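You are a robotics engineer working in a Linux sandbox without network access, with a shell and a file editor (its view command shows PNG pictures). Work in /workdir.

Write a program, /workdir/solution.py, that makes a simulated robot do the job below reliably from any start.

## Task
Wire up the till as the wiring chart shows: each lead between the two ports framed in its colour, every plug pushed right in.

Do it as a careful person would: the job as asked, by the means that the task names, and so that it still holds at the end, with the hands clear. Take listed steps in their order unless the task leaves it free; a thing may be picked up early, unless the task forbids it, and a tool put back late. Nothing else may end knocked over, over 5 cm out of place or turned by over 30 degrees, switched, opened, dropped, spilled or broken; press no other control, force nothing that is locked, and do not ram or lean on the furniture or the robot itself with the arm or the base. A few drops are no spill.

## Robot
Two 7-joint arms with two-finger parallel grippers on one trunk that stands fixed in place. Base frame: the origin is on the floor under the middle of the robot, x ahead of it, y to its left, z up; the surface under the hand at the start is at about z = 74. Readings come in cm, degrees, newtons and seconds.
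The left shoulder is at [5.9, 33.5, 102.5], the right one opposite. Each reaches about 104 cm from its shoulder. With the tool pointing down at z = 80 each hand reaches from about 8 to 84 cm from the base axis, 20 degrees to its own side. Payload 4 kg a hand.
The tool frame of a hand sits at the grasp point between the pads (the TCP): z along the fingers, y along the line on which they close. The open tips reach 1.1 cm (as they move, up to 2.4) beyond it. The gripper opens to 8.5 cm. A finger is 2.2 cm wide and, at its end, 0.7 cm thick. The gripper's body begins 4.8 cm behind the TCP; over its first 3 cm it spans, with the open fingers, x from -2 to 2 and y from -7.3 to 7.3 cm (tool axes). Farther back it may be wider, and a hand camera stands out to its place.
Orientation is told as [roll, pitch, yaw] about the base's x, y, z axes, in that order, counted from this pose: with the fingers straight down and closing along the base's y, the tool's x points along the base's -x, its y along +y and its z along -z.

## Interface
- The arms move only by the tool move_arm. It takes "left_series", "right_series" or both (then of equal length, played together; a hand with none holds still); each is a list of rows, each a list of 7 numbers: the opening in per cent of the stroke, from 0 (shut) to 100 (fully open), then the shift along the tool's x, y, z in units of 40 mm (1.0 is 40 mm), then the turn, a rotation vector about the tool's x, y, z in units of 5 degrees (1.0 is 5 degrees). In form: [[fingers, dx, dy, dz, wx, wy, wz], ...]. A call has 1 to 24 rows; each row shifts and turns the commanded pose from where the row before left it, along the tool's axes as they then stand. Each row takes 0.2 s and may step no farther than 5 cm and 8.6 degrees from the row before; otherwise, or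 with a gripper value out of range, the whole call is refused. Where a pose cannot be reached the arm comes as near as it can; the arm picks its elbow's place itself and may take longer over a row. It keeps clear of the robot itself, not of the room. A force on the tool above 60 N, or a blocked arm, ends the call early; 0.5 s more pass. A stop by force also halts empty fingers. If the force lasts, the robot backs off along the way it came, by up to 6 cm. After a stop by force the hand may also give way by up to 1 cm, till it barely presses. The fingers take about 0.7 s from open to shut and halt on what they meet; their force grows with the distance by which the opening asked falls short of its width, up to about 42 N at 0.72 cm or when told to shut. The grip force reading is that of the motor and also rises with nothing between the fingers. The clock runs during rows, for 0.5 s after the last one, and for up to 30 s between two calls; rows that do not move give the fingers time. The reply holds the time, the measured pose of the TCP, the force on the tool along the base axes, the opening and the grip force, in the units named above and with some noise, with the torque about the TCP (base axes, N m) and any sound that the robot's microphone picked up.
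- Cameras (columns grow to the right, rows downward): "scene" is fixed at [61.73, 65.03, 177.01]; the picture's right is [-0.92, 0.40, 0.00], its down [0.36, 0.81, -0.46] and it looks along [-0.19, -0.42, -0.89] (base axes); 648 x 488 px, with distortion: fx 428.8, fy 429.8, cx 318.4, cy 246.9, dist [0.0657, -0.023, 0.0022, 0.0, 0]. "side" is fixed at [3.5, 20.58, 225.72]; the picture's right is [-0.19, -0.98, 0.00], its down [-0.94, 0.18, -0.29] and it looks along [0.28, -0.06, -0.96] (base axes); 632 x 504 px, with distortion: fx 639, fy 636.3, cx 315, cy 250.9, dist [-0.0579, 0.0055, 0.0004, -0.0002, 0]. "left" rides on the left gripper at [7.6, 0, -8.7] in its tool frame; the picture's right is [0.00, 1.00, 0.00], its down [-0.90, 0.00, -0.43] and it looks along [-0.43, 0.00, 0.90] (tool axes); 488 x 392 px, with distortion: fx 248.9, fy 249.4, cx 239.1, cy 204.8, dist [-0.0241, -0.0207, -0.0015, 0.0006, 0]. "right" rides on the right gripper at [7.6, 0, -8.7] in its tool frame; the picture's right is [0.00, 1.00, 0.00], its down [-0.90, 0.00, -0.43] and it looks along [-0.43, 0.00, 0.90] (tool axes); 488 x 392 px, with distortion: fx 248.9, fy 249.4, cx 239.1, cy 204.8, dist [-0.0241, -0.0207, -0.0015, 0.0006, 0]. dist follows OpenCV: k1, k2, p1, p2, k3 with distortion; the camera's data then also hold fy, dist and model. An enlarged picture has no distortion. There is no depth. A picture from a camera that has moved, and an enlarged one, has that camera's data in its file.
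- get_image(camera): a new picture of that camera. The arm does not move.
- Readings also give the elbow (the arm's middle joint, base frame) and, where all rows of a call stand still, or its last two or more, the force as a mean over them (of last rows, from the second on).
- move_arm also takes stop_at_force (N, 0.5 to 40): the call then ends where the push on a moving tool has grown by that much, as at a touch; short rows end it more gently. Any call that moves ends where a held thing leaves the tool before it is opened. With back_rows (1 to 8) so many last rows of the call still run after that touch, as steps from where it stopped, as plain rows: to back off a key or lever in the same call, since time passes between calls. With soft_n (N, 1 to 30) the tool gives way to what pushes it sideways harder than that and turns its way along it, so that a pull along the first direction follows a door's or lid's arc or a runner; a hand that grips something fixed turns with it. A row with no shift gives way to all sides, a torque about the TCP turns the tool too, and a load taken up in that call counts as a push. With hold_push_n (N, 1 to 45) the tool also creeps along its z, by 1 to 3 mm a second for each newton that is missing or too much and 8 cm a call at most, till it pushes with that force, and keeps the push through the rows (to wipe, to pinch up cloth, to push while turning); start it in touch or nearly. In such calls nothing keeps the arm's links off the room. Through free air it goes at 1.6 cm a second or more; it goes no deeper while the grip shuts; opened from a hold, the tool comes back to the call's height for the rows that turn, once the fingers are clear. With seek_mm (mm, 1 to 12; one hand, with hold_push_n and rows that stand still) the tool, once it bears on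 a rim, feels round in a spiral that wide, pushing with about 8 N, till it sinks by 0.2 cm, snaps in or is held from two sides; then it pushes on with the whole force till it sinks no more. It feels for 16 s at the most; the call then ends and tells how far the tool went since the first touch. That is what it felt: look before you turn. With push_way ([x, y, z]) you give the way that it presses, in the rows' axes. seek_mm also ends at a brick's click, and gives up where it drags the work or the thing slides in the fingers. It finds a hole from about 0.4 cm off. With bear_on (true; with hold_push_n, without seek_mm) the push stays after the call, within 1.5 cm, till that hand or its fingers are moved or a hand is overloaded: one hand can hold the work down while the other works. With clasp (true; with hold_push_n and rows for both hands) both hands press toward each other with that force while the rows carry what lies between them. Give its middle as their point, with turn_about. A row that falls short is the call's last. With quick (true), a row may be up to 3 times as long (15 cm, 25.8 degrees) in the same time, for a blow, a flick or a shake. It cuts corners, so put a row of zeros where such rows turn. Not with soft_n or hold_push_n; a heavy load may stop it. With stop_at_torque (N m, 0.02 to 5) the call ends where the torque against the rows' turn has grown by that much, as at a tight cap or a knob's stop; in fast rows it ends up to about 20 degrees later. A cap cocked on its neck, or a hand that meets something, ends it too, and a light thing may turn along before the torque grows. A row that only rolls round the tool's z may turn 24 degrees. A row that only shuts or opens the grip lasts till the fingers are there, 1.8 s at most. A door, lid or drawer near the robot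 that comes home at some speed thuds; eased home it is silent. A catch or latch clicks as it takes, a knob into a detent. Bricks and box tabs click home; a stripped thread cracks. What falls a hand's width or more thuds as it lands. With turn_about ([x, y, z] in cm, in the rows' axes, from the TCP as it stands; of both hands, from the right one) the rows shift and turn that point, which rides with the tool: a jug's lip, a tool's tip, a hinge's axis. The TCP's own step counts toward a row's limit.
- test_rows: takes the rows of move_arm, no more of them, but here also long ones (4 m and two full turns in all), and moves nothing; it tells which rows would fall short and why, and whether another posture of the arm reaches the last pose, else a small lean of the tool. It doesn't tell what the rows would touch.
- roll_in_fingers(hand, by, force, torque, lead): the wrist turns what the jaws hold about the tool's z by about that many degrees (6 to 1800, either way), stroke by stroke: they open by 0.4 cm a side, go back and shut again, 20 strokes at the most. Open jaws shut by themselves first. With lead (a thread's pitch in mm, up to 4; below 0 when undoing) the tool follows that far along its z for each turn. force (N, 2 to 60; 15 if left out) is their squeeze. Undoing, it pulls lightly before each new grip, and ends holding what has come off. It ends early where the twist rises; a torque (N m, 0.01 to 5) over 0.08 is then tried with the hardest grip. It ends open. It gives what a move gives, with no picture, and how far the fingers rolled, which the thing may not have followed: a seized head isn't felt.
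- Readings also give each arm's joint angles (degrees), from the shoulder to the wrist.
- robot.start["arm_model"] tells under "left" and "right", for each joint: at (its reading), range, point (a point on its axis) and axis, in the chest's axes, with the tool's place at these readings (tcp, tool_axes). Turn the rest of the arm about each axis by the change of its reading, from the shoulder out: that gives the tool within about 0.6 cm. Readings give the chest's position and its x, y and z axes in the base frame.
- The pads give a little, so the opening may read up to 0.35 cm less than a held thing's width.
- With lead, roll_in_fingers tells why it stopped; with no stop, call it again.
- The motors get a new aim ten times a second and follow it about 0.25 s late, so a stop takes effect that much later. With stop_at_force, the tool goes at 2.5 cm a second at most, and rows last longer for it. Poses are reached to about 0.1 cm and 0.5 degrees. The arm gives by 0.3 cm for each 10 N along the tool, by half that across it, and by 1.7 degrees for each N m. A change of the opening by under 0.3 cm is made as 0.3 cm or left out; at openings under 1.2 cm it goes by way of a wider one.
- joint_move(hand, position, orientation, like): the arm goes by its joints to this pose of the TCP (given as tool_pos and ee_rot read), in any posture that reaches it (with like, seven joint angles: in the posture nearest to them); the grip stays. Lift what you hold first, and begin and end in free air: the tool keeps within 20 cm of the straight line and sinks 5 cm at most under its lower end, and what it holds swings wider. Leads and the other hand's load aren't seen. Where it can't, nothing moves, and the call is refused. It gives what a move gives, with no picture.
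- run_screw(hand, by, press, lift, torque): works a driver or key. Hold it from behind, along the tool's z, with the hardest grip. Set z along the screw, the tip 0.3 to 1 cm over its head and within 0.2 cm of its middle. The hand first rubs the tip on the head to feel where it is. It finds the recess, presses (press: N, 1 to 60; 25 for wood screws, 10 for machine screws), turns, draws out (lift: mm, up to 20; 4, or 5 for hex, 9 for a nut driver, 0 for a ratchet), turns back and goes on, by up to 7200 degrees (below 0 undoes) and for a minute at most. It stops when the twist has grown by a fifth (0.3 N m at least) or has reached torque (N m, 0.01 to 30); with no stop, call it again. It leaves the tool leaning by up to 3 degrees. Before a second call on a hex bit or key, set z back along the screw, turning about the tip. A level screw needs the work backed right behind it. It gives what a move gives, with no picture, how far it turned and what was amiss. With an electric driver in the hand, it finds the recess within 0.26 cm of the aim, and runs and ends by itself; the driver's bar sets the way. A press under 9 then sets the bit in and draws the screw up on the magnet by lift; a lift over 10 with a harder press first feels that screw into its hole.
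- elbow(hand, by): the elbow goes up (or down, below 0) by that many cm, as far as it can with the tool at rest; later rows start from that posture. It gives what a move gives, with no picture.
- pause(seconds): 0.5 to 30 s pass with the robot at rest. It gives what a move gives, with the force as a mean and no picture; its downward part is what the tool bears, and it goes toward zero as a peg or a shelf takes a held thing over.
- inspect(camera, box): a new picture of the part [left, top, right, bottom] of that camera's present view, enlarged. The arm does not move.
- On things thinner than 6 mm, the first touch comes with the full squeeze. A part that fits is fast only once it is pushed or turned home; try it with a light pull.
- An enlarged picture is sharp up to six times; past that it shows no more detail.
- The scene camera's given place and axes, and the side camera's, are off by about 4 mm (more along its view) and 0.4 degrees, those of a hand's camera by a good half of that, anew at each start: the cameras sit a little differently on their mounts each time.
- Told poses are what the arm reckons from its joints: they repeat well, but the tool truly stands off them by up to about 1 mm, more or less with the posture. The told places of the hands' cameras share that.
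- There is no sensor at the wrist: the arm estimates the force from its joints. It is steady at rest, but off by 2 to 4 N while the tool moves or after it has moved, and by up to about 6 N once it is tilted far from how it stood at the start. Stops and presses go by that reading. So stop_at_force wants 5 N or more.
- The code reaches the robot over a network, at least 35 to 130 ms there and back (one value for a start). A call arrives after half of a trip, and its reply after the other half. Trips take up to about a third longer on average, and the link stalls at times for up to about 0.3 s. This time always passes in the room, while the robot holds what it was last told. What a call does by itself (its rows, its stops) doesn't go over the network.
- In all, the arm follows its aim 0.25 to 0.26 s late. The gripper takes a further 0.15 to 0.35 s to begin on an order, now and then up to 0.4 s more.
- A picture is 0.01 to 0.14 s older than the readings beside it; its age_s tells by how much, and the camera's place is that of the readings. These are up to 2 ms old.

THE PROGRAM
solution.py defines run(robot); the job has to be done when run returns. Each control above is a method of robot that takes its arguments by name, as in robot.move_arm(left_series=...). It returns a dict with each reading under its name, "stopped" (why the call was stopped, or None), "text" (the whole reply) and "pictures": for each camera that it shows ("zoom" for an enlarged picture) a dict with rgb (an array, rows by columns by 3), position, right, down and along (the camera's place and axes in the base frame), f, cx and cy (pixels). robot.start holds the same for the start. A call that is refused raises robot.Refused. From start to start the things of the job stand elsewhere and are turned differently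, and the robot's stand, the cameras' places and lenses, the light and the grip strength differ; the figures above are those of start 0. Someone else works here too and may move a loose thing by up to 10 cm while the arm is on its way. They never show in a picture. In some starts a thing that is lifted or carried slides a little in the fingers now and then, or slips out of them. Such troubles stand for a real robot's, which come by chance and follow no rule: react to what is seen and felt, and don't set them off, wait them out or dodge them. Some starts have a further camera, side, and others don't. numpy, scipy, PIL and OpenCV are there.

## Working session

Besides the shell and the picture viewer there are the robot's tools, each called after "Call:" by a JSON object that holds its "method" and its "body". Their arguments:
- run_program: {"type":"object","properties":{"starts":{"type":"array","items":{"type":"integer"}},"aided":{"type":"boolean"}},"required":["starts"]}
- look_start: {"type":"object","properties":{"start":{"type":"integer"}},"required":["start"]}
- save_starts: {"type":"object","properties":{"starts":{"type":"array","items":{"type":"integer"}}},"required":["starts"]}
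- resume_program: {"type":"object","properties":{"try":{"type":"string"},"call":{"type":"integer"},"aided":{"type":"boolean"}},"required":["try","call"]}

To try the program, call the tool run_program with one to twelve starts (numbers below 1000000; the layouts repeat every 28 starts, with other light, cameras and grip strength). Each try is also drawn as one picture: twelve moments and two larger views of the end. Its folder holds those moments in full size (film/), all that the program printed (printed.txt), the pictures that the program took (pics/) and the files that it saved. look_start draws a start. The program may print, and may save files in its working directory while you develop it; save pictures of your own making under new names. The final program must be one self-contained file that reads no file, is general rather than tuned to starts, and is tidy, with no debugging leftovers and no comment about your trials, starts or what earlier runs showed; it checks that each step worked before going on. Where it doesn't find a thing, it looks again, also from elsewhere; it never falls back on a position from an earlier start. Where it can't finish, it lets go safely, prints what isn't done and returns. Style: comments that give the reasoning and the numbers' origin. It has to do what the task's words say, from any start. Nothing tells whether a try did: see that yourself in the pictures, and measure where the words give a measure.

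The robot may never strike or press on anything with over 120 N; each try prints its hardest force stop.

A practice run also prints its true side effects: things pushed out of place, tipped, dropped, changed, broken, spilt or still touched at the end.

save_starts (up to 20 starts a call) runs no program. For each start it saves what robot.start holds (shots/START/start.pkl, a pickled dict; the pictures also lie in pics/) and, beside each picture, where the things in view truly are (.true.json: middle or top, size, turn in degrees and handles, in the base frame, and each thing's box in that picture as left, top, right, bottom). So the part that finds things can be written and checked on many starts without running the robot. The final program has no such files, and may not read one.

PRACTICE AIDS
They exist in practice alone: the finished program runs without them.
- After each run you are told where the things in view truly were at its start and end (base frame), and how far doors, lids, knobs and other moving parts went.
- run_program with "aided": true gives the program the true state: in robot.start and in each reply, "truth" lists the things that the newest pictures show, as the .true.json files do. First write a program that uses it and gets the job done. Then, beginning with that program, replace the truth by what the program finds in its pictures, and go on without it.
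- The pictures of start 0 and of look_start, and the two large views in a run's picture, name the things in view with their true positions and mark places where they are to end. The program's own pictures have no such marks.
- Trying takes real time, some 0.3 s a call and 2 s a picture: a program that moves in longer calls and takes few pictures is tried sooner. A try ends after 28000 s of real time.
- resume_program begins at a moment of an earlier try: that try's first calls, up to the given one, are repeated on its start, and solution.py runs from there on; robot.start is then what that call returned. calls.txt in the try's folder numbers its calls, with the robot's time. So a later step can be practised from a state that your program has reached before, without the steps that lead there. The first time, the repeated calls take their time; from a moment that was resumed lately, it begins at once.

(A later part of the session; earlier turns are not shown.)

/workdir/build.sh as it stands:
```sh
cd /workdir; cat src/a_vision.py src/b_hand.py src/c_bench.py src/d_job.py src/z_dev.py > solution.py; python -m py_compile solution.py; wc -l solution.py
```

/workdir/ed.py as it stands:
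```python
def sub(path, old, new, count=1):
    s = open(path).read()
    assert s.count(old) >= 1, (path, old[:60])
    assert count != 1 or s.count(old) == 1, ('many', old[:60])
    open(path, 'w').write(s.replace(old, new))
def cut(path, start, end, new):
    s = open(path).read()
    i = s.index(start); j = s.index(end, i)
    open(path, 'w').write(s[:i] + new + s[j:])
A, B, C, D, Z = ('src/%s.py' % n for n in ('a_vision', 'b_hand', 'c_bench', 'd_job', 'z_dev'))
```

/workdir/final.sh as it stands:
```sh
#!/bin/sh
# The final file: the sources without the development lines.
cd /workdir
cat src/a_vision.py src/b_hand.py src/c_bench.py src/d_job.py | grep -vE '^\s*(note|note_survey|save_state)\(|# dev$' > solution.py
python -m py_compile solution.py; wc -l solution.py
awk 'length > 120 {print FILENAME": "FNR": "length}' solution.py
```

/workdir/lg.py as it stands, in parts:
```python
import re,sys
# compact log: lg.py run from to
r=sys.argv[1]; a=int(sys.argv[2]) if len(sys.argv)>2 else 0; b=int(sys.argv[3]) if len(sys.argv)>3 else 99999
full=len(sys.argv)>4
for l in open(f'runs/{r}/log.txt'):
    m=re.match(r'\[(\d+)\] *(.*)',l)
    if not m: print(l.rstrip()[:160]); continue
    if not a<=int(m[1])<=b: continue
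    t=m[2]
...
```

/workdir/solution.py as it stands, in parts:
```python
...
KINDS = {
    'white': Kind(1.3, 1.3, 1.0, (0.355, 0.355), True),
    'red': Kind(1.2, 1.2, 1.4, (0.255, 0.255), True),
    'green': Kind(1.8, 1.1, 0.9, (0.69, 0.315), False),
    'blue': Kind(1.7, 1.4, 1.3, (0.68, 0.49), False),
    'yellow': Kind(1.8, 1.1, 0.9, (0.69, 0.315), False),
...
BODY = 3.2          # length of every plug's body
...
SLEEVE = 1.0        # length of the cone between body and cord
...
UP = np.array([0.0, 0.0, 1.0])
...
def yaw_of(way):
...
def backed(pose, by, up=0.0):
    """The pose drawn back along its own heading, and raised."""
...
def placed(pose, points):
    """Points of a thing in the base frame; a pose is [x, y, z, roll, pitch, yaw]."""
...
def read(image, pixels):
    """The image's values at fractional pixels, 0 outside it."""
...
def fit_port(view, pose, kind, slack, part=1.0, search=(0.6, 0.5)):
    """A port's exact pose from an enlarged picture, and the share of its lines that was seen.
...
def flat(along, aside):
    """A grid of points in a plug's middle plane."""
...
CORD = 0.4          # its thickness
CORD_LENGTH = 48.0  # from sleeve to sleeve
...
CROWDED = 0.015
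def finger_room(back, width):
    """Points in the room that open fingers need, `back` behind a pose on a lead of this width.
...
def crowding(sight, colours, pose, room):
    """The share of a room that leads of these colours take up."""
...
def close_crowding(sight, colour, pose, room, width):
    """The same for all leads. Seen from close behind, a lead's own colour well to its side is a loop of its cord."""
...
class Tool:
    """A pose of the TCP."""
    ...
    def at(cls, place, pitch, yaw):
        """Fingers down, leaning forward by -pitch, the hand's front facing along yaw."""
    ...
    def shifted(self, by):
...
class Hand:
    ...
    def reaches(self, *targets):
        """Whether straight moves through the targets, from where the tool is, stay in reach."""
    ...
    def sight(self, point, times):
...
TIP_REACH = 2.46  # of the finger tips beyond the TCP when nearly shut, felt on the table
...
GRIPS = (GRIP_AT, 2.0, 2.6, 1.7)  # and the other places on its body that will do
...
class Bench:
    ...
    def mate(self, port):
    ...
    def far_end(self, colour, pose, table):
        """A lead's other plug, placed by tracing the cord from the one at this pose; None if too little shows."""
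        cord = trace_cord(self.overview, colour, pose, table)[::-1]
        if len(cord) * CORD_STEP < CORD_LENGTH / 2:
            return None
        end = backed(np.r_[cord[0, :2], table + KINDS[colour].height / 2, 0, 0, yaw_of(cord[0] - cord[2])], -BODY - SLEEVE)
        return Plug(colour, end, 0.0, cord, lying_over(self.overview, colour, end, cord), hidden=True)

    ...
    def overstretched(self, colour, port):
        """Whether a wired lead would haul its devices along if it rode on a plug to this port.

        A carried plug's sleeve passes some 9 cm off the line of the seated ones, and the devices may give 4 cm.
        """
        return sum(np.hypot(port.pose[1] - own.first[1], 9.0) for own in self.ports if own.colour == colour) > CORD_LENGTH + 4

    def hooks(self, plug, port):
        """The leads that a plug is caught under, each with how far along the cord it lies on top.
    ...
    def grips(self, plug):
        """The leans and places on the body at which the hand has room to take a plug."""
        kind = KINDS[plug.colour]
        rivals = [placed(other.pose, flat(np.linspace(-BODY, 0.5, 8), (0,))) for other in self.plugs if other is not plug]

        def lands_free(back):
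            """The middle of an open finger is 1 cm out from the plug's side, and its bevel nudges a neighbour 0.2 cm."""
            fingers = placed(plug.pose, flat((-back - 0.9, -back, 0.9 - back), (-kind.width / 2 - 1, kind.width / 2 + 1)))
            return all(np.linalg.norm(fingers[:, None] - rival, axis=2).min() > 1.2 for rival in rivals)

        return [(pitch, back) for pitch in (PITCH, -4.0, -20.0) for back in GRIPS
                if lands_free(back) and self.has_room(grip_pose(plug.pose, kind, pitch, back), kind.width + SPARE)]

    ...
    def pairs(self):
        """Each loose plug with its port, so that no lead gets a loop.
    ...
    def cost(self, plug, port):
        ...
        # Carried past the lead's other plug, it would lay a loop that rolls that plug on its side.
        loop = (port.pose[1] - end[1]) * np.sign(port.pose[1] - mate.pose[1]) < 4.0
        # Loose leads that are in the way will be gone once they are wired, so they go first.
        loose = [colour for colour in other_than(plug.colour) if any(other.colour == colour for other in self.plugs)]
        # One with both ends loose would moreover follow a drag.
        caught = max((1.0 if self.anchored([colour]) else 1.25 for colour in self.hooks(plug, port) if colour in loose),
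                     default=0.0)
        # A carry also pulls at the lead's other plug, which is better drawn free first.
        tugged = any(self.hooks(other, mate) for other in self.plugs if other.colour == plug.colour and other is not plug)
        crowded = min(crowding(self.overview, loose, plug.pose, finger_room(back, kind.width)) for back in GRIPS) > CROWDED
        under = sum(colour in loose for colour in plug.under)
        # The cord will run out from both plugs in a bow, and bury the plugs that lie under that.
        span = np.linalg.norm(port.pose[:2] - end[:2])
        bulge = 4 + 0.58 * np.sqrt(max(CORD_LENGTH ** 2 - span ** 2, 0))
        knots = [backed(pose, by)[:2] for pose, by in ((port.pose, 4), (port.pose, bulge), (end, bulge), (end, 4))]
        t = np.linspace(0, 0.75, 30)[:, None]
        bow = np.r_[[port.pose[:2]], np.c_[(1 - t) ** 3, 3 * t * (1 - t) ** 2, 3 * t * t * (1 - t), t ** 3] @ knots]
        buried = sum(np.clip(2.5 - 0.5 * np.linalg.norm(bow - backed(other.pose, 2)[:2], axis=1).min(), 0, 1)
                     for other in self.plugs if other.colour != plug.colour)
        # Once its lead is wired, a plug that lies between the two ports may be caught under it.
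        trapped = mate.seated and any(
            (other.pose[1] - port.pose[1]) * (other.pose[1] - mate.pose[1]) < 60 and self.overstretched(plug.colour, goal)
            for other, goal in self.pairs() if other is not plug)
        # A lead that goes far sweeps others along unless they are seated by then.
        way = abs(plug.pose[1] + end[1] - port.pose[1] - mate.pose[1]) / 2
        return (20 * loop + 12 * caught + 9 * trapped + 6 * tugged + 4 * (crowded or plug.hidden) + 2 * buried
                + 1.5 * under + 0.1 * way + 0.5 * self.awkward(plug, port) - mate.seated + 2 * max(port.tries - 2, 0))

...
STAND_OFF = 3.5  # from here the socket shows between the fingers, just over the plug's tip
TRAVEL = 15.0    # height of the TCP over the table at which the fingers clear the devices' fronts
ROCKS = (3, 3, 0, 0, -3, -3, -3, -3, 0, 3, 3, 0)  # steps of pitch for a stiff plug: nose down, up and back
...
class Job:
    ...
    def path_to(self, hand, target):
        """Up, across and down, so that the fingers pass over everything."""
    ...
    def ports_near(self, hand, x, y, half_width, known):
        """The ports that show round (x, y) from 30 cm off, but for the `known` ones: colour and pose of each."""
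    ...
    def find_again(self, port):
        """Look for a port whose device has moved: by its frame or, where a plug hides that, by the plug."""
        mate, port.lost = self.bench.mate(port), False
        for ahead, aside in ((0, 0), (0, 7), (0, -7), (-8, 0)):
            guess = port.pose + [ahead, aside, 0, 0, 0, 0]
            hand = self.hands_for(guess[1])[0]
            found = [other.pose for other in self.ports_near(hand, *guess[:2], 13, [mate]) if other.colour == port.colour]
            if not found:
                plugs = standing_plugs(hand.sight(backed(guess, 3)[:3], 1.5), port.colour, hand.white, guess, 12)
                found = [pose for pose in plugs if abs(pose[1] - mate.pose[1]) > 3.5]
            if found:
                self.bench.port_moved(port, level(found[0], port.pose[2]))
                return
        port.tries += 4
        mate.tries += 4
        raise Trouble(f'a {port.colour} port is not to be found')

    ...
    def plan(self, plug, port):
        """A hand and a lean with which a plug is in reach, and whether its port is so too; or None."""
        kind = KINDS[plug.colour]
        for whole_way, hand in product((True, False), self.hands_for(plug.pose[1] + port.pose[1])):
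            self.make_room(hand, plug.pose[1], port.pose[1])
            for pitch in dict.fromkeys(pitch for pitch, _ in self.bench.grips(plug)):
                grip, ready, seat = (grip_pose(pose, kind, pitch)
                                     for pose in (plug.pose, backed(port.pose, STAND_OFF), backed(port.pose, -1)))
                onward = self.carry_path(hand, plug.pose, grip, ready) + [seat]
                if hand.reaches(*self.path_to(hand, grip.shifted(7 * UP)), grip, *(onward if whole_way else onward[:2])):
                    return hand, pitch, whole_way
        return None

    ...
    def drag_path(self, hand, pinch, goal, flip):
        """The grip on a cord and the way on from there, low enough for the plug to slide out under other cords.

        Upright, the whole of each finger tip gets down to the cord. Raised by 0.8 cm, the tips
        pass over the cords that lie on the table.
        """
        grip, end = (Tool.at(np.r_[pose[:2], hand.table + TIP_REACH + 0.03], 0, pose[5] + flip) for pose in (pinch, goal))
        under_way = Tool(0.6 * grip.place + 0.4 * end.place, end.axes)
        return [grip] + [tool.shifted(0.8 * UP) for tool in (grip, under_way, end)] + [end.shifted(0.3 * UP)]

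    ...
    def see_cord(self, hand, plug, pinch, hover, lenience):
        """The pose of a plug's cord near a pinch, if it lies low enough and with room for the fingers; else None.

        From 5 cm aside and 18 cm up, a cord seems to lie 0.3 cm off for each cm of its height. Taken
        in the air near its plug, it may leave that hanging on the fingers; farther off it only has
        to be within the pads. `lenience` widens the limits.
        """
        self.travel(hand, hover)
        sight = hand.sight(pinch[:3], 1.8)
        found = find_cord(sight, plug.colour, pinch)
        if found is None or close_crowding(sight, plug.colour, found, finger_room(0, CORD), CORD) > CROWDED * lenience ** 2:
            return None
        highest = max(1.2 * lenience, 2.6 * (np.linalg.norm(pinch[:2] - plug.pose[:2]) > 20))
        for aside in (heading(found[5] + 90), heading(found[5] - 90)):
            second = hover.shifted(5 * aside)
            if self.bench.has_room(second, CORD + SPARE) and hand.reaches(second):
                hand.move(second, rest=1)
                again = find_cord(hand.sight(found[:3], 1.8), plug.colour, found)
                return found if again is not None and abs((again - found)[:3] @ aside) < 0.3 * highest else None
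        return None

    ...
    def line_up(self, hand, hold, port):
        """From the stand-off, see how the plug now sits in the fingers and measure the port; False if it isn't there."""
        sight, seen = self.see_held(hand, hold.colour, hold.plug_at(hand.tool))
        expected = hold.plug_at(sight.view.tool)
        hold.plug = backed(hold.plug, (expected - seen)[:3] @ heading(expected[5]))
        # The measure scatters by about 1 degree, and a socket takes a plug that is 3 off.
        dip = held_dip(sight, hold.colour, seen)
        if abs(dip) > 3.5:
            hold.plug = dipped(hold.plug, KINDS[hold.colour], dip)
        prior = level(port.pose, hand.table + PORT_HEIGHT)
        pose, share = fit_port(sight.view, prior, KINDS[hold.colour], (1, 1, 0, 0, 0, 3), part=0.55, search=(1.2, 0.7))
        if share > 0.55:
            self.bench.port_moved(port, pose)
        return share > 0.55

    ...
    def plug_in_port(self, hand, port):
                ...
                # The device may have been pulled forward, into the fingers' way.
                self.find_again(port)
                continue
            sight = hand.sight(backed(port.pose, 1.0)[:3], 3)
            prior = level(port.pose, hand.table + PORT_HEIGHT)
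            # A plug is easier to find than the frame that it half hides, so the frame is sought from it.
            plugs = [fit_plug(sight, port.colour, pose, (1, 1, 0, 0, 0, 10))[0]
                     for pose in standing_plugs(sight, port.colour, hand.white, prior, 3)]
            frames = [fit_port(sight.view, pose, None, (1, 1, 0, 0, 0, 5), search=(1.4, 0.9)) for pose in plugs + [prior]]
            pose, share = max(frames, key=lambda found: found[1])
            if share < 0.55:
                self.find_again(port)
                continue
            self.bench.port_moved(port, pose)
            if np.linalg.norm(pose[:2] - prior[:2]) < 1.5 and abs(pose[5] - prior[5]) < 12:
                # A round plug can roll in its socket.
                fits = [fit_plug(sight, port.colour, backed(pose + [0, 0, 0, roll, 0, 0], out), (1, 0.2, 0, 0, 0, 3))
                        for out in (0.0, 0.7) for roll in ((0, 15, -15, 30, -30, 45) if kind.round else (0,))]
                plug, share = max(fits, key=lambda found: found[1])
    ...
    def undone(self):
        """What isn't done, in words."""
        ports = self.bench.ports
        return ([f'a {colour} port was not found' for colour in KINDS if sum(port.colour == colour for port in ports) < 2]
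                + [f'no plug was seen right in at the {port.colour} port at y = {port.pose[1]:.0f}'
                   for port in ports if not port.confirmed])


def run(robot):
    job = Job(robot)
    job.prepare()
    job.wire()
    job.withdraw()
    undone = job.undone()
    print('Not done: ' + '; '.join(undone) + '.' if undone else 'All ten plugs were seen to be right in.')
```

```bash
cd /workdir && python - <<'EOF'
from ed import *
sub(C, """        end = backed(np.r_[cord[0, :2], table + KINDS[colour].height / 2, 0, 0, yaw_of(cord[0] - cord[2])], -BODY - SLEEVE)
""", """        sleeve = np.r_[cord[0, :2], table + KINDS[colour].height / 2, 0, 0, yaw_of(cord[0] - cord[2])]
        end = backed(sleeve, -BODY - SLEEVE)
""")
sub(C, """        return sum(np.hypot(port.pose[1] - own.first[1], 9.0) for own in self.ports if own.colour == colour) > CORD_LENGTH + 4
""", """        legs = [np.hypot(port.pose[1] - own.first[1], 9.0) for own in self.ports if own.colour == colour]
        return sum(legs) > CORD_LENGTH + 4
""")
cut(C, "        rivals = [placed(other.pose", "            return all(np.linalg.norm(fingers", '''        axis = flat(np.linspace(-BODY, 0.5, 8), (0,))
        rivals = [placed(other.pose, axis) for other in self.plugs if other is not plug]

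        def lands_free(back):
            """An open finger's middle is 1 cm out from the plug's side; its bevel nudges a neighbour by 0.2 cm."""
            out = kind.width / 2 + 1
            fingers = placed(plug.pose, flat((-back - 0.9, -back, 0.9 - back), (-out, out)))
''')
sub(C, """        tugged = any(self.hooks(other, mate) for other in self.plugs if other.colour == plug.colour and other is not plug)
        crowded = min(crowding(self.overview, loose, plug.pose, finger_room(back, kind.width)) for back in GRIPS) > CROWDED
""", """        tugged = any(self.hooks(other, mate) for other in self.plugs
                     if other.colour == plug.colour and other is not plug)
        crowded = all(crowding(self.overview, loose, plug.pose, finger_room(back, kind.width)) > CROWDED
                      for back in GRIPS)
""")
sub(C, """        trapped = mate.seated and any(
            (other.pose[1] - port.pose[1]) * (other.pose[1] - mate.pose[1]) < 60 and self.overstretched(plug.colour, goal)
            for other, goal in self.pairs() if other is not plug)
""", """        trapped = mate.seated and any((other.pose[1] - port.pose[1]) * (other.pose[1] - mate.pose[1]) < 60
                                      and self.overstretched(plug.colour, goal)
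                                      for other, goal in self.pairs() if other is not plug)
""")
sub(D, """            found = [other.pose for other in self.ports_near(hand, *guess[:2], 13, [mate]) if other.colour == port.colour]
""", """            near = self.ports_near(hand, *guess[:2], 13, [mate])
            found = [other.pose for other in near if other.colour == port.colour]
""")
sub(D, """                if hand.reaches(*self.path_to(hand, grip.shifted(7 * UP)), grip, *(onward if whole_way else onward[:2])):
""", """                approach = self.path_to(hand, grip.shifted(HOVER * UP)) + [grip]
                if hand.reaches(*approach, *(onward if whole_way else onward[:2])):
""")
sub(D, """        grip, end = (Tool.at(np.r_[pose[:2], hand.table + TIP_REACH + 0.03], 0, pose[5] + flip) for pose in (pinch, goal))
""", """        low = hand.table + TIP_REACH + 0.03
        grip, end = (Tool.at(np.r_[pose[:2], low], 0, pose[5] + flip) for pose in (pinch, goal))
""")
sub(D, """        if found is None or close_crowding(sight, plug.colour, found, finger_room(0, CORD), CORD) > CROWDED * lenience ** 2:
            return None
""", """        allowed = CROWDED * lenience ** 2
        if found is None or close_crowding(sight, plug.colour, found, finger_room(0, CORD), CORD) > allowed:
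            return None
""")
sub(D, '''"""From the stand-off, see how the plug now sits in the fingers and measure the port; False if it isn't there."""''',
       '''"""From the stand-off, measure the plug in the fingers and the port; False if that isn't there."""''')
sub(D, """            frames = [fit_port(sight.view, pose, None, (1, 1, 0, 0, 0, 5), search=(1.4, 0.9)) for pose in plugs + [prior]]
""", """            frames = [fit_port(sight.view, pose, None, (1, 1, 0, 0, 0, 5), search=(1.4, 0.9))
                      for pose in plugs + [prior]]
""")
cut(D, "        ports = self.bench.ports\n        return ([f'a {colour} port was not found'", "\n\ndef run(robot)", """        ports = self.bench.ports
        colours = [port.colour for port in ports]
        return ([f'a {colour} port was not found' for colour in KINDS if colours.count(colour) < 2]
                + [f'no plug was seen right in at the {port.colour} port at y = {port.pose[1]:.0f}'
                   for port in ports if not port.confirmed])
""")
s = open(D).read()
s = s.replace("shifted(7 * UP)", "shifted(HOVER * UP)")
s = s.replace("TRAVEL = 15.0    # height", "HOVER = 7.0      # over a grip; the fingers then clear what lies there, and it shows above their tips\nTRAVEL = 15.0    # height")
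open(D, 'w').write(s)
EOF
sh final.sh; grep -n "HOVER" solution.py; sh build.sh; python undef.py | tail -1; python lg.py 034_start193 0 400 | grep -E "costs|==|survey" | cut -c1-220 | head -30
```

```text
1916 solution.py
1238:HOVER = 7.0      # over a grip; the fingers then clear what lies there, and it shows above their tips
1468:                approach = self.path_to(hand, grip.shifted(HOVER * UP)) + [grip]
1498:            self.travel(hand, grip_pose(plug.pose, kind, pitch).shifted(HOVER * UP))
1613:                if hand.reaches(*self.path_to(hand, path[0].shifted(HOVER * UP)), *path):
1641:        self.travel(hand, grip.shifted(HOVER * UP))
1662:            hover, found = self.drag_path(hand, pinch, goal, flip)[0].shifted(HOVER * UP), None
2038 solution.py
unused globals []
41 == green ('right', -12.0, True) (44,-19,24) (51,-20,-0) 
84 == white ('right', -12.0, True) (43,-42,-18) (51,-40,-0) 
127 == green ('right', -12.0, True) (40,-10,24) (51,0,-1) 
172 == white ('right', -12.0, True) (46,-32,-12) (51,-11,-2) 
212 == yellow ('left', -12.0, True) (45,11,6) (49,36,7) 
259 == blue ('left', -12.0, True) (46,35,36) (51,6,-2) 
308 == blue ('left', -12.0, True) (40,43,84) (50,23,3) 
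355 == drag yellow (46,2,-42) hidden False hooks {'red': 2.6} grips 0 first False 
```

```bash
cd /workdir && ls runs | tail -20; grep -E "costs|== " runs/034_start193/log.txt | cut -c1-200 | head -12; echo; grep -E "costs|== " runs/030_start165/log.txt | cut -c1-200 | head -24
```

```text
031_start161
032_start161
033_start161
034_start169
034_start170
034_start171
034_start173
034_start174
034_start178
034_start185
034_start187
034_start189
034_start190
034_start191
034_start193
035_start171
036_start187
037_start171
038_start187
039_start193
[40] costs w-42:1.2 w-32:3.2 r-4:26.4y r6:44.4y g-19:0.4 g-10:3.3 b35:5.6 b43:22.4 y2:21.7 y11:3.7 
[41] == green ('right', -12.0, True) [ 43.87 -19.1   74.57   0.     0.    24.  ] [ 51.35 -20.43  78.22   0.     0.    -0.27] 
[83] costs w-42:1.2 w-32:3.2 r-4:26.4y r6:44.4y g-10:2.3 b35:5.5 b43:22.4 y2:21.7 y11:3.7 
[84] == white ('right', -12.0, True) [ 42.88 -41.69  74.67   0.     0.   -18.  ] [ 51.37 -39.75  77.96   0.     0.    -0.48] 
[124] costs w-32:11.1 r-4:26.4y r6:44.4y g-10:2.3 b35:5.6 b43:22.4 y2:21.7 y11:3.7 
[127] == green ('right', -12.0, True) [40.42 -9.65 74.57  0.    0.   24.  ] [50.87  0.25 78.05  0.    0.   -1.01] 
[171] costs w-32:0.1 r-4:26.4gy r6:44.4gy b35:5.7 b43:22.4 y2:22.2 y11:3.7 
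[172] == white ('right', -12.0, True) [ 46.07 -32.08  74.67   0.     0.   -12.  ] [ 50.79 -10.77  78.02   0.     0.    -1.9 ] 
[211] costs r-4:24.4gy r6:44.4gy b35:5.7 b43:22.4 y2:22.2 y11:3.7 
[212] == yellow ('left', -12.0, True) [44.6  11.17 74.43  0.    0.    6.  ] [49.3  36.16 78.11  0.    0.    6.86] 
[258] costs r-1:26.0y r5:42.0y b35:10.6y b43:23.9y y1:20.5r 
[259] == blue ('left', -12.0, True) [45.5  34.59 74.58  0.    0.   36.  ] [51.44  5.66 78.02  0.    0.   -1.88] 

[40] costs w-42:1.2 w-32:3.2 r-4:26.4y r6:44.4y g-19:0.5 g-10:3.4 b35:5.4 b43:22.4 y2:21.7 y11:3.7 
[41] == green ('right', -12.0, True) [ 43.79 -19.3   74.71   0.     0.    24.  ] [ 51.3  -20.55  78.3    0.     0.    -0.1 ] 
[81] costs w-42:1.2 w-32:3.2 r-4:26.4y r6:44.4y g-10:2.3 b35:5.4 b43:22.4 y2:21.7 y11:3.7 
[82] == white ('right', -12.0, True) [ 42.95 -42.04  74.81   0.     0.   -18.  ] [ 51.32 -39.85  78.21   0.     0.    -0.13] 
[123] costs w-32:11.1 r-4:26.4y r6:44.4y g-10:2.3 b35:5.4 b43:22.4 y2:21.7 y11:3.7 
[126] == green ('right', -12.0, True) [ 40.25 -10.3   74.71   0.     0.    18.  ] [50.81  0.19 78.05  0.    0.   -1.13] 
[167] costs w-32:0.1 r-4:26.4gy r6:44.4gy b35:5.5 b43:22.4 y2:22.2 y11:3.7 
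[168] == white ('right', -12.0, True) [ 45.84 -32.28  74.81   0.     0.   -12.  ] [ 50.75 -10.87  78.16   0.     0.    -1.47] 
[210] costs r-4:24.4gy r6:44.4gy b35:5.6 b43:22.4 y2:21.7 y11:3.7 
[211] == yellow ('left', -12.0, True) [44.67 11.27 74.47  0.    0.    6.  ] [49.28 36.15 78.07  0.    0.    6.9 ] 
[257] costs r0:6.6 r5:22.6 b35:13.0y b43:23.9y y1:21.1r 
[257] == drag red [ 42.53   0.49  74.52   0.     0.   -66.  ] hidden False hooks {} grips 0 first False 
[292] costs r2:8.8 r8:22.8 b35:12.5y b43:23.9y y2:22.5r 
[292] == drag red [ 41.76   1.89  74.52   0.     0.   -78.  ] hidden False hooks {} grips 0 first False 
[320] costs r7:8.5 r8:23.0 b35:12.5y b43:23.9y y2:19.6r 
[323] == red ('right', -12.0, True) [ 38.26   6.66  74.52   0.     0.   -96.  ] [ 51.3  -30.23  78.27   0.     0.    -0.16] 
[374] costs r8:3.7 b35:11.9y b43:23.9y y2:17.5r 
[377] == red ('left', -12.0, True) [44.33  7.76 74.52  0.    0.   66.  ] [51.47 -5.63 78.16  0.    0.    0.35] 
[382] == drag red [44.33  7.76 74.52  0.    0.   66.  ] hidden False hooks {} grips 7 first False 
[423] costs r2:-0.6 b35:9.9y b43:23.9y y1:-0.5 
[426] == red ('right', -12.0, True) [39.51  2.32 74.52  0.    0.   78.  ] [51.47 -5.63 78.16  0.    0.    0.35] 
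[467] costs b35:9.9y b43:23.9y y1:-0.5 
[470] == yellow ('left', -12.0, True) [ 44.03   1.47  74.47   0.     0.   -60.  ] [51.34 10.88 78.16  0.    0.    0.38] 
[513] costs b35:2.4y b43:22.4y 
```

Call:
{"method": "run_program", "body": {"starts": [200,201,202,203,204,205,206,207,208,209,210,211]}}

```text
start 200: the program ran to its end; ended at 810 s after 660 calls; force stops 0; side effects: none; picture: runs/040_start200/film.png
truly, at the start (base frame, cm): yellow lead middle [35.1, 8.5, 74.3]; yellow plug middle [45.7, 0.0, 74.6], turned -106.0 degrees; yellow plug middle [48.8, 9.7, 74.5], turned -106.0 degrees; blue lead middle [33.9, 36.5, 74.3]; blue plug middle [44.9, 28.2, 74.7], turned -106.0 degrees; blue plug middle [47.6, 37.8, 74.7], turned -106.0 degrees; green lead middle [36.8, -22.5, 74.3]; green plug middle [46.3, -13.0, 74.5], turned -67.0 degrees; green plug middle [50.3, -21.9, 74.6], turned -66.0 degrees; red lead middle [39.3, -2.4, 74.3]; red plug middle [51.1, 4.7, 74.6], turned -83.0 degrees; red plug middle [52.9, -5.1, 74.6], turned -80.0 degrees; white lead middle [36.8, -26.7, 74.4]; white plug middle [51.5, -28.7, 74.6], turned -113.0 degrees; white plug middle [44.5, -36.4, 74.6], turned -113.0 degrees; receipt printer middle [65.2, 23.7, 79.9], turned -92.0 degrees
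truly, at the end (base frame, cm): yellow lead middle [47.7, 23.3, 76.0]; yellow plug middle [59.9, 11.2, 78.0], turned -94.0 degrees; yellow plug middle [58.2, 35.7, 78.0], turned -79.0 degrees; blue lead middle [47.9, 14.5, 76.0]; blue plug middle [60.1, 5.5, 78.0], turned -91.0 degrees; blue plug middle [60.1, 23.6, 78.0], turned -90.0 degrees; green lead middle [48.7, -11.6, 75.6]; green plug middle [59.9, 0.0, 78.0], turned -90.0 degrees; green plug middle [59.9, -20.5, 77.9], turned -91.0 degrees; red lead middle [48.8, -17.1, 76.0]; red plug middle [60.2, -5.5, 78.0], turned -90.0 degrees; red plug middle [60.2, -30.3, 78.0], turned -90.0 degrees; white lead middle [49.4, -25.4, 75.9]; white plug middle [59.9, -11.1, 78.0], turned -88.0 degrees; white plug middle [59.7, -40.1, 78.0], turned -96.0 degrees; receipt printer middle [68.1, 23.5, 79.9], turned -90.0 degrees
All ten plugs were seen to be right in.

start 201: the program ran to its end; ended at 651 s after 574 calls; force stops 0; side effects: none; picture: runs/040_start201/film.png
truly, at the start (base frame, cm): yellow lead middle [42.2, 16.5, 74.3]; yellow plug middle [55.7, 15.0, 74.5], turned -75.0 degrees; yellow plug middle [53.1, 24.6, 74.5], turned -75.0 degrees; blue lead middle [37.7, 34.6, 74.3]; blue plug middle [51.3, 36.7, 74.7], turned -60.0 degrees; blue plug middle [46.3, 45.4, 74.7], turned -60.0 degrees; green lead middle [33.3, -10.7, 74.3]; green plug middle [45.2, -4.8, 74.6], turned -89.0 degrees; green plug middle [46.5, -15.3, 74.6], turned -88.0 degrees; red lead middle [41.4, -10.2, 74.4]; red plug middle [49.1, 1.3, 74.6], turned -56.0 degrees; red plug middle [54.7, -7.0, 74.6], turned -53.0 degrees; white lead middle [40.5, -13.6, 74.4]; white plug middle [54.3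, -14.5, 74.7], turned -112.0 degrees; white plug middle [49.6, -23.2, 74.6], turned -115.0 degrees; price display middle [68.0, -25.3, 84.4], turned -90.0 degrees
truly, at the end (base frame, cm): yellow lead middle [49.4, 26.6, 76.0]; yellow plug middle [59.9, 16.0, 77.9], turned -90.0 degrees; yellow plug middle [59.9, 40.6, 78.0], turned -89.0 degrees; blue lead middle [48.3, 20.4, 75.8]; blue plug middle [60.1, 10.5, 78.0], turned -91.0 degrees; blue plug middle [60.1, 28.5, 78.0], turned -90.0 degrees; green lead middle [48.3, -5.0, 75.7]; green plug middle [59.9, 5.0, 78.0], turned -90.0 degrees; green plug middle [59.9, -15.5, 78.0], turned -90.0 degrees; red lead middle [50.7, -10.8, 77.0]; red plug middle [60.1, -0.5, 78.0], turned -90.0 degrees; red plug middle [59.8, -23.6, 78.0], turned -98.0 degrees; white lead middle [49.9, -19.6, 76.2]; white plug middle [60.0, -6.1, 78.0], turned -89.0 degrees; white plug middle [60.0, -34.7, 78.0], turned -117.0 degrees; price display middle [67.7, -24.6, 84.4], turned -97.0 degrees
All ten plugs were seen to be right in.

start 202: the program ran to its end; ended at 898 s after 724 calls; force stops 0; side effects: none; picture: runs/040_start202/film.png
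truly, at the start (base frame, cm): yellow lead middle [26.9, 11.3, 74.3]; yellow plug middle [38.9, 4.9, 74.5], turned -96.0 degrees; yellow plug middle [40.0, 14.8, 74.5], turned -96.0 degrees; blue lead middle [32.3, 33.8, 74.3]; blue plug middle [39.3, 22.0, 74.7], turned -128.0 degrees; blue plug middle [45.5, 29.8, 74.7], turned -128.0 degrees; green lead middle [28.6, -19.1, 74.3]; green plug middle [42.7, -14.2, 74.5], turned -88.0 degrees; green plug middle [39.6, -23.7, 74.6], turned -82.0 degrees; red lead middle [30.9, -4.9, 74.3]; red plug middle [43.9, -0.4, 74.6], turned -92.0 degrees; red plug middle [43.6, -10.4, 74.6], turned -92.0 degrees; white lead middle [31.2, -30.3, 74.4]; white plug middle [44.3, -28.6, 74.6], turned -104.0 degrees; white plug middle [42.6, -38.4, 74.6], turned -103.0 degrees; price display middle [58.0, -35.3, 84.4], turned -90.0 degrees
truly, at the end (base frame, cm): yellow lead middle [38.5, 18.0, 76.0]; yellow plug middle [49.9, 6.0, 78.0], turned -91.0 degrees; yellow plug middle [49.6, 30.8, 78.0], turned -83.0 degrees; blue lead middle [38.0, 10.0, 75.9]; blue plug middle [50.1, 0.5, 78.0], turned -91.0 degrees; blue plug middle [50.1, 18.8, 78.0], turned -90.0 degrees; green lead middle [38.8, -14.7, 76.5]; green plug middle [49.9, -5.0, 78.0], turned -89.0 degrees; green plug middle [49.9, -25.5, 78.1], turned -90.0 degrees; red lead middle [39.3, -18.5, 76.5]; red plug middle [50.0, -10.5, 78.0], turned -90.0 degrees; red plug middle [49.8, -33.5, 78.0], turned -98.0 degrees; white lead middle [40.1, -29.4, 75.6]; white plug middle [49.8, -16.0, 77.9], turned -90.0 degrees; white plug middle [49.8, -45.3, 78.0], turned -94.0 degrees; price display middle [57.6, -34.6, 84.4], turned -98.0 degrees
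All ten plugs were seen to be right in.

start 203: the program ran to its end; ended at 764 s after 640 calls; force stops 0; side effects: none; picture: runs/040_start203/film.png
truly, at the start (base frame, cm): yellow lead middle [35.3, 12.4, 74.3]; yellow plug middle [48.2, 7.9, 74.5], turned -88.0 degrees; yellow plug middle [47.8, 17.9, 74.5], turned -88.0 degrees; blue lead middle [41.1, 30.2, 74.3]; blue plug middle [53.7, 24.7, 74.7], turned -92.0 degrees; blue plug middle [54.1, 34.6, 74.7], turned -92.0 degrees; green lead middle [40.9, -7.3, 74.4]; green plug middle [54.3, -6.1, 74.5], turned -106.0 degrees; green plug middle [51.5, -15.7, 74.5], turned -106.0 degrees; red lead middle [39.5, -4.0, 74.3]; red plug middle [53.0, -0.7, 74.6], turned -97.0 degrees; red plug middle [51.7, -10.6, 74.6], turned -97.0 degrees; white lead middle [38.1, -45.0, 74.3]; white plug middle [49.9, -38.2, 74.6], turned -81.0 degrees; white plug middle [51.3, -48.0, 74.6], turned -81.0 degrees; price display middle [68.0, -35.3, 84.4], turned -90.0 degrees
truly, at the end (base frame, cm): yellow lead middle [49.0, 19.7, 75.9]; yellow plug middle [59.9, 6.7, 78.0], turned -92.0 degrees; yellow plug middle [59.9, 32.8, 78.0], turned -89.0 degrees; blue lead middle [47.9, 9.8, 75.9]; blue plug middle [60.1, 1.1, 78.0], turned -90.0 degrees; blue plug middle [60.1, 18.5, 78.1], turned -91.0 degrees; green lead middle [48.3, -15.3, 75.7]; green plug middle [59.9, -4.4, 78.0], turned -89.0 degrees; green plug middle [59.9, -25.5, 77.9], turned -91.0 degrees; red lead middle [48.9, -22.7, 75.9]; red plug middle [60.2, -9.9, 78.0], turned -90.0 degrees; red plug middle [60.2, -35.3, 78.0], turned -90.0 degrees; white lead middle [49.8, -30.2, 76.0]; white plug middle [59.9,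 -15.4, 78.0], turned -89.0 degrees; white plug middle [59.9, -45.2, 78.0], turned -93.0 degrees; receipt printer middle [68.1, 18.5, 79.9], turned -90.0 degrees
All ten plugs were seen to be right in.

start 204: the program ran to its end; ended at 741 s after 607 calls; force stops 0; side effects: none; picture: runs/040_start204/film.png
truly, at the start (base frame, cm): yellow lead middle [39.6, 19.3, 74.3]; yellow plug middle [52.7, 15.7, 74.5], turned -84.0 degrees; yellow plug middle [51.7, 25.6, 74.5], turned -84.0 degrees; blue lead middle [36.6, 38.2, 74.3]; blue plug middle [49.1, 32.4, 74.7], turned -94.0 degrees; blue plug middle [49.7, 42.4, 74.7], turned -94.0 degrees; green lead middle [39.0, -15.6, 74.3]; green plug middle [51.8, -11.3, 74.5], turned -93.0 degrees; green plug middle [51.3, -21.3, 74.5], turned -93.0 degrees; red lead middle [38.0, 3.6, 74.3]; red plug middle [51.1, 8.2, 74.6], turned -92.0 degrees; red plug middle [50.7, -1.8, 74.6], turned -92.0 degrees; white lead middle [40.1, -31.7, 74.3]; white plug middle [51.9, -24.9, 74.6], turned -82.0 degrees; white plug middle [53.3, -34.8, 74.6], turned -82.0 degrees; card terminal middle [68.0, -15.5, 77.6], turned -90.0 degrees
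truly, at the end (base frame, cm): yellow lead middle [48.8, 28.9, 76.0]; yellow plug middle [59.9, 16.0, 77.9], turned -92.0 degrees; yellow plug middle [59.5, 42.8, 78.0], turned -82.0 degrees; blue lead middle [47.9, 19.8, 75.8]; blue plug middle [60.1, 10.5, 78.0], turned -91.0 degrees; blue plug middle [60.1, 28.5, 78.0], turned -90.0 degrees; green lead middle [48.2, -5.7, 75.8]; green plug middle [59.9, 5.0, 78.0], turned -89.0 degrees; green plug middle [59.9, -15.5, 77.9], turned -91.0 degrees; red lead middle [48.7, -13.2, 75.9]; red plug middle [60.2, -0.5, 78.0], turned -90.0 degrees; red plug middle [59.9, -25.6, 78.0], turned -90.0 degrees; white lead middle [49.6, -20.4, 75.9]; white plug middle [60.0, -6.0, 78.0], turned -89.0 degrees; white plug middle [59.8, -35.0, 78.0], turned -92.0 degrees; receipt printer middle [68.1, 28.5, 79.9], turned -90.0 degrees
All ten plugs were seen to be right in.

start 205: the program ran to its end; ended at 1195 s after 942 calls; force stops 0; side effects: tw scanner tipped; picture: runs/040_start205/film.png
truly, at the start (base frame, cm): yellow lead middle [33.7, 21.2, 74.3]; yellow plug middle [45.6, 14.7, 74.5], turned -97.0 degrees; yellow plug middle [46.8, 24.6, 74.5], turned -97.0 degrees; blue lead middle [36.6, 43.7, 74.3]; blue plug middle [49.0, 37.7, 74.7], turned -95.0 degrees; blue plug middle [49.8, 47.7, 74.7], turned -95.0 degrees; green lead middle [34.3, -10.0, 74.3]; green plug middle [45.8, -2.8, 74.5], turned -80.0 degrees; green plug middle [47.6, -12.7, 74.5], turned -80.0 degrees; red lead middle [39.8, 7.3, 74.3]; red plug middle [52.6, 13.9, 74.6], turned -90.0 degrees; red plug middle [52.6, 3.9, 74.6], turned -90.0 degrees; white lead middle [42.2, -27.0, 74.3]; white plug middle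 [55.4, -30.1, 74.6], turned -125.0 degrees; white plug middle [49.7, -38.3, 74.6], turned -125.0 degrees; card terminal middle [68.0, -15.5, 77.6], turned -90.0 degrees
truly, at the end (base frame, cm): yellow lead middle [53.2, 14.2, 87.8]; yellow plug middle [66.8, 17.3, 82.1], turned -91.0 degrees; yellow plug middle [55.7, 19.7, 89.1], turned 19.0 degrees; blue lead middle [44.9, 19.2, 75.9]; blue plug middle [59.9, 10.7, 78.0], turned -91.0 degrees; blue plug middle [48.6, 36.7, 74.7], turned -24.0 degrees; green lead middle [48.7, -7.0, 75.5]; green plug middle [59.8, 5.1, 77.9], turned -90.0 degrees; green plug middle [59.9, -15.5, 77.9], turned -90.0 degrees; red lead middle [48.8, -12.6, 75.9]; red plug middle [60.1, -0.4, 78.0], turned -89.0 degrees; red plug middle [60.2, -25.3, 78.0], turned -91.0 degrees; white lead middle [49.6, -20.5, 75.9]; white plug middle [59.9, -5.9, 78.0], turned -88.0 degrees; white plug middle [60.0, -35.0, 78.0], turned -91.0 degrees; barcode reader middle [55.0, 23.4, 80.5], turned 21.0 degrees
Not done: no plug was seen right in at the blue port at y = 28.

start 206: the program ran to its end; ended at 1022 s after 822 calls; force stops 0; side effects: none; picture: runs/040_start206/film.png
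truly, at the start (base frame, cm): yellow lead middle [46.2, -0.2, 74.5]; yellow plug middle [60.1, -0.3, 74.5], turned -70.0 degrees; yellow plug middle [55.6, 9.4, 74.6], turned -67.0 degrees; blue lead middle [36.3, 22.6, 74.2]; blue plug middle [48.5, 16.4, 74.7], turned -96.0 degrees; blue plug middle [49.5, 26.3, 74.7], turned -96.0 degrees; green lead middle [44.8, -34.3, 74.3]; green plug middle [54.1, -24.5, 74.5], turned -65.0 degrees; green plug middle [58.3, -33.5, 74.5], turned -65.0 degrees; red lead middle [45.5, 1.5, 74.3]; red plug middle [59.1, 4.1, 74.6], turned -96.0 degrees; red plug middle [57.2, -5.6, 74.6], turned -101.0 degrees; white lead middle [42.1, -43.1, 74.4]; white plug middle [54.6, -37.8, 74.7], turned -90.0 degrees; white plug middle [54.9, -47.9, 74.6], turned -89.0 degrees
truly, at the end (base frame, cm): yellow lead middle [54.0, 14.7, 75.8]; yellow plug middle [64.9, 1.6, 78.0], turned -91.0 degrees; yellow plug middle [64.9, 27.5, 78.0], turned -89.0 degrees; blue lead middle [52.9, 5.4, 75.8]; blue plug middle [65.1, -3.9, 78.0], turned -92.0 degrees; blue plug middle [65.1, 13.9, 78.0], turned -90.0 degrees; green lead middle [53.2, -19.5, 75.8]; green plug middle [64.9, -9.5, 78.0], turned -90.0 degrees; green plug middle [64.9, -29.9, 78.0], turned -91.0 degrees; red lead middle [57.0, -28.0, 77.7]; red plug middle [65.2, -15.0, 78.0], turned -89.0 degrees; red plug middle [65.2, -40.3, 78.0], turned 90.0 degrees; white lead middle [54.4, -34.9, 75.9]; white plug middle [64.9, -20.5, 78.0], turned -88.0 degrees; white plug middle [64.7, -49.9, 78.0], turned -98.0 degrees; receipt printer middle [73.1, 13.9, 79.9], turned -90.0 degrees
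All ten plugs were seen to be right in.

start 207: the program ran to its end; ended at 1217 s after 1031 calls; force stops 0; side effects: none; picture: runs/040_start207/film.png
truly, at the start (base frame, cm): yellow lead middle [38.8, 0.7, 74.3]; yellow plug middle [51.8, -3.2, 74.5], turned -85.0 degrees; yellow plug middle [51.0, 6.8, 74.5], turned -85.0 degrees; blue lead middle [37.5, 23.3, 74.3]; blue plug middle [51.1, 25.4, 74.7], turned -60.0 degrees; blue plug middle [46.1, 34.1, 74.7], turned -60.0 degrees; green lead middle [34.5, -15.4, 74.3]; green plug middle [44.4, -6.1, 74.5], turned -68.0 degrees; green plug middle [48.1, -15.4, 74.5], turned -68.0 degrees; red lead middle [41.3, -1.5, 74.5]; red plug middle [54.7, 1.2, 74.6], turned -101.0 degrees; red plug middle [52.8, -8.6, 74.6], turned -101.0 degrees; white lead middle [31.6, -32.8, 74.2]; white plug middle [45.1, -31.7, 74.6], turned -107.0 degrees; white plug middle [42.2, -41.3, 74.6], turned -107.0 degrees; receipt printer middle [67.4, 18.9, 79.9], turned -91.0 degrees
truly, at the end (base frame, cm): yellow lead middle [48.8, 19.3, 75.9]; yellow plug middle [59.9, 6.5, 78.0], turned -91.0 degrees; yellow plug middle [59.6, 31.8, 78.0], turned -92.0 degrees; blue lead middle [47.9, 10.2, 75.8]; blue plug middle [60.1, 1.0, 78.0], turned -91.0 degrees; blue plug middle [60.1, 18.8, 78.0], turned -89.0 degrees; green lead middle [48.3, -15.2, 75.7]; green plug middle [59.9, -4.5, 78.0], turned -89.0 degrees; green plug middle [59.9, -25.5, 77.9], turned -90.0 degrees; red lead middle [51.7, -22.6, 77.8]; red plug middle [60.1, -35.3, 78.0], turned 89.0 degrees; red plug middle [60.2, -10.0, 78.0], turned 179.0 degrees; white lead middle [49.8, -30.7, 75.9]; white plug middle [59.9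, -15.6, 78.0], turned -88.0 degrees; white plug middle [59.9, -45.5, 78.0], turned -91.0 degrees; receipt printer middle [68.1, 18.8, 79.9], turned -90.0 degrees
All ten plugs were seen to be right in.

start 208: the program ran to its end; ended at 770 s after 636 calls; force stops 0; side effects: none; picture: runs/040_start208/film.png
truly, at the start (base frame, cm): yellow lead middle [43.8, 21.3, 74.3]; yellow plug middle [55.6, 13.9, 74.5], turned -98.0 degrees; yellow plug middle [56.7, 23.8, 74.5], turned -98.0 degrees; blue lead middle [45.1, 23.4, 74.4]; blue plug middle [58.6, 17.9, 74.7], turned -88.0 degrees; blue plug middle [57.1, 28.0, 74.7], turned -98.0 degrees; green lead middle [36.8, -8.8, 74.5]; green plug middle [48.4, -1.6, 74.5], turned -80.0 degrees; green plug middle [50.1, -11.3, 74.6], turned -81.0 degrees; red lead middle [42.9, -1.9, 74.3]; red plug middle [55.5, 3.9, 74.6], turned -87.0 degrees; red plug middle [56.1, -6.1, 74.6], turned -87.0 degrees; white lead middle [36.7, -15.8, 74.2]; white plug middle [50.1, -17.9, 74.6], turned -120.0 degrees; white plug middle [45.0, -26.6, 74.6], turned -119.0 degrees; receipt printer middle [73.0, 23.5, 79.9], turned -90.0 degrees
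truly, at the end (base frame, cm): yellow lead middle [53.6, 23.2, 75.9]; yellow plug middle [64.8, 11.3, 78.0], turned -92.0 degrees; yellow plug middle [64.9, 35.2, 78.0], turned -89.0 degrees; blue lead middle [53.1, 15.7, 76.0]; blue plug middle [64.9, 5.8, 78.0], turned -92.0 degrees; blue plug middle [65.1, 23.5, 78.0], turned -90.0 degrees; green lead middle [53.0, -10.3, 75.8]; green plug middle [64.5, 0.3, 78.0], turned -91.0 degrees; green plug middle [64.9, -20.5, 78.0], turned -90.0 degrees; red lead middle [53.6, -17.8, 76.0]; red plug middle [64.6, -5.2, 78.0], turned -91.0 degrees; red plug middle [65.2, -30.4, 78.0], turned -90.0 degrees; white lead middle [54.3, -25.4, 75.8]; white plug middle [64.2, -10.7, 77.9], turned -90.0 degrees; white plug middle [64.9, -40.0, 78.0], turned -91.0 degrees; receipt printer middle [73.1, 23.5, 79.9], turned -90.0 degrees
All ten plugs were seen to be right in.

start 209: the program ran to its end; ended at 854 s after 728 calls; force stops 0; side effects: none; picture: runs/040_start209/film.png
truly, at the start (base frame, cm): yellow lead middle [31.1, 17.5, 74.4]; yellow plug middle [41.8, 9.2, 74.5], turned -106.0 degrees; yellow plug middle [44.6, 18.8, 74.5], turned -106.0 degrees; blue lead middle [29.4, 36.5, 74.3]; blue plug middle [41.4, 29.7, 74.7], turned -98.0 degrees; blue plug middle [42.8, 39.6, 74.7], turned -98.0 degrees; green lead middle [31.5, -9.9, 74.4]; green plug middle [45.0, -9.3, 74.5], turned -109.0 degrees; green plug middle [41.8, -18.8, 74.5], turned -109.0 degrees; red lead middle [38.1, 11.5, 74.3]; red plug middle [51.8, 13.6, 74.6], turned -102.0 degrees; red plug middle [49.6, 3.9, 74.6], turned -102.0 degrees; white lead middle [35.1, -17.4, 74.3]; white plug middle [48.6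, -18.7, 74.6], turned -117.0 degrees; white plug middle [44.1, -27.6, 74.6], turned -117.0 degrees; price display middle [63.0, -30.3, 84.4], turned -90.0 degrees
truly, at the end (base frame, cm): yellow lead middle [43.8, 23.0, 76.0]; yellow plug middle [54.9, 11.0, 78.0], turned -91.0 degrees; yellow plug middle [54.6, 37.0, 78.0], turned -84.0 degrees; blue lead middle [43.8, 17.6, 76.1]; blue plug middle [55.1, 5.5, 78.0], turned -91.0 degrees; blue plug middle [55.1, 23.5, 78.0], turned -90.0 degrees; green lead middle [43.2, -10.7, 75.7]; green plug middle [54.9, 0.0, 78.0], turned -89.0 degrees; green plug middle [54.9, -20.5, 78.0], turned -90.0 degrees; red lead middle [43.8, -18.0, 76.1]; red plug middle [55.2, -5.5, 78.0], turned -90.0 degrees; red plug middle [55.2, -30.3, 78.0], turned -90.0 degrees; white lead middle [44.4, -25.4, 75.9]; white plug middle [54.9, -11.1, 78.0], turned -88.0 degrees; white plug middle [54.5, -40.6, 78.0], turned -99.0 degrees; price display middle [63.1, -30.3, 84.4], turned -90.0 degrees
All ten plugs were seen to be right in.

start 210: the program ran to its end; ended at 752 s after 634 calls; force stops 0; side effects: none; picture: runs/040_start210/film.png
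truly, at the start (base frame, cm): yellow lead middle [46.6, 7.1, 74.3]; yellow plug middle [59.8, 3.8, 74.5], turned -82.0 degrees; yellow plug middle [58.4, 13.7, 74.5], turned -82.0 degrees; blue lead middle [50.9, 27.6, 74.3]; blue plug middle [64.6, 27.4, 74.7], turned -69.0 degrees; blue plug middle [61.1, 36.8, 74.7], turned -69.0 degrees; green lead middle [46.2, -10.1, 74.3]; green plug middle [59.2, -6.3, 74.5], turned -88.0 degrees; green plug middle [58.3, -16.1, 74.5], turned -95.0 degrees; red lead middle [49.7, -9.0, 74.4]; red plug middle [60.5, -1.7, 74.6], turned -82.0 degrees; red plug middle [64.1, -11.4, 74.6], turned -81.0 degrees; white lead middle [50.2, -46.0, 74.3]; white plug middle [59.6, -36.2, 74.6], turned -65.0 degrees; white plug middle [63.8, -45.2, 74.6], turned -65.0 degrees; price display middle [77.5, -35.6, 84.4], turned -91.0 degrees
truly, at the end (base frame, cm): yellow lead middle [59.7, 15.5, 76.1]; yellow plug middle [69.9, 6.6, 77.9], turned -91.0 degrees; yellow plug middle [69.4, 30.2, 78.0], turned -79.0 degrees; blue lead middle [58.0, 9.1, 75.9]; blue plug middle [70.1, 1.1, 78.0], turned -89.0 degrees; blue plug middle [70.1, 18.5, 78.0], turned -90.0 degrees; green lead middle [58.3, -15.0, 75.8]; green plug middle [69.9, -4.4, 78.0], turned -90.0 degrees; green plug middle [69.9, -25.5, 77.9], turned -90.0 degrees; red lead middle [58.9, -22.8, 76.0]; red plug middle [70.2, -9.9, 78.0], turned -90.0 degrees; red plug middle [70.2, -35.6, 78.0], turned -90.0 degrees; white lead middle [59.8, -30.4, 75.9]; white plug middle [69.9, -15.5, 78.0], turned -88.0 degrees; white plug middle [69.9, -45.3, 78.0], turned -91.0 degrees; receipt printer middle [78.1, 18.5, 79.9], turned -90.0 degrees
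All ten plugs were seen to be right in.

start 211: the program ran to its end; ended at 709 s after 577 calls; force stops 0; side effects: none; picture: runs/040_start211/film.png
truly, at the start (base frame, cm): yellow lead middle [41.2, 26.6, 74.3]; yellow plug middle [53.7, 21.3, 74.5], turned -91.0 degrees; yellow plug middle [53.9, 31.3, 74.5], turned -91.0 degrees; blue lead middle [37.2, 39.5, 74.3]; blue plug middle [50.8, 37.6, 74.7], turned -77.0 degrees; blue plug middle [48.6, 47.3, 74.7], turned -77.0 degrees; green lead middle [32.0, -6.5, 74.2]; green plug middle [45.1, -3.2, 74.5], turned -98.0 degrees; green plug middle [43.8, -13.1, 74.5], turned -98.0 degrees; red lead middle [42.7, 5.0, 74.3]; red plug middle [54.0, 13.0, 74.6], turned -76.0 degrees; red plug middle [56.5, 3.3, 74.6], turned -76.0 degrees; white lead middle [36.1, -31.5, 74.3]; white plug middle [48.0, -24.9, 74.6], turned -82.0 degrees; white plug middle [49.3, -34.8, 74.6], turned -82.0 degrees; price display middle [65.0, -25.7, 84.4], turned -90.0 degrees
truly, at the end (base frame, cm): yellow lead middle [50.2, 26.7, 76.2]; yellow plug middle [59.9, 16.0, 77.9], turned -90.0 degrees; yellow plug middle [59.7, 41.7, 78.0], turned -87.0 degrees; blue lead middle [48.1, 19.4, 75.9]; blue plug middle [60.2, 10.5, 78.0], turned -90.0 degrees; blue plug middle [60.1, 28.5, 78.0], turned -90.0 degrees; green lead middle [48.2, -5.4, 75.8]; green plug middle [59.9, 4.9, 78.0], turned -89.0 degrees; green plug middle [59.9, -15.5, 78.0], turned -90.0 degrees; red lead middle [48.8, -13.2, 76.1]; red plug middle [60.2, -0.5, 78.0], turned -90.0 degrees; red plug middle [60.2, -25.7, 78.0], turned -90.0 degrees; white lead middle [49.2, -19.8, 75.9]; white plug middle [59.9, -6.1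, 77.9], turned -88.0 degrees; white plug middle [59.5, -35.1, 78.0], turned -104.0 degrees; receipt printer middle [68.1, 28.5, 79.9], turned -90.0 degrees
All ten plugs were seen to be right in.
```

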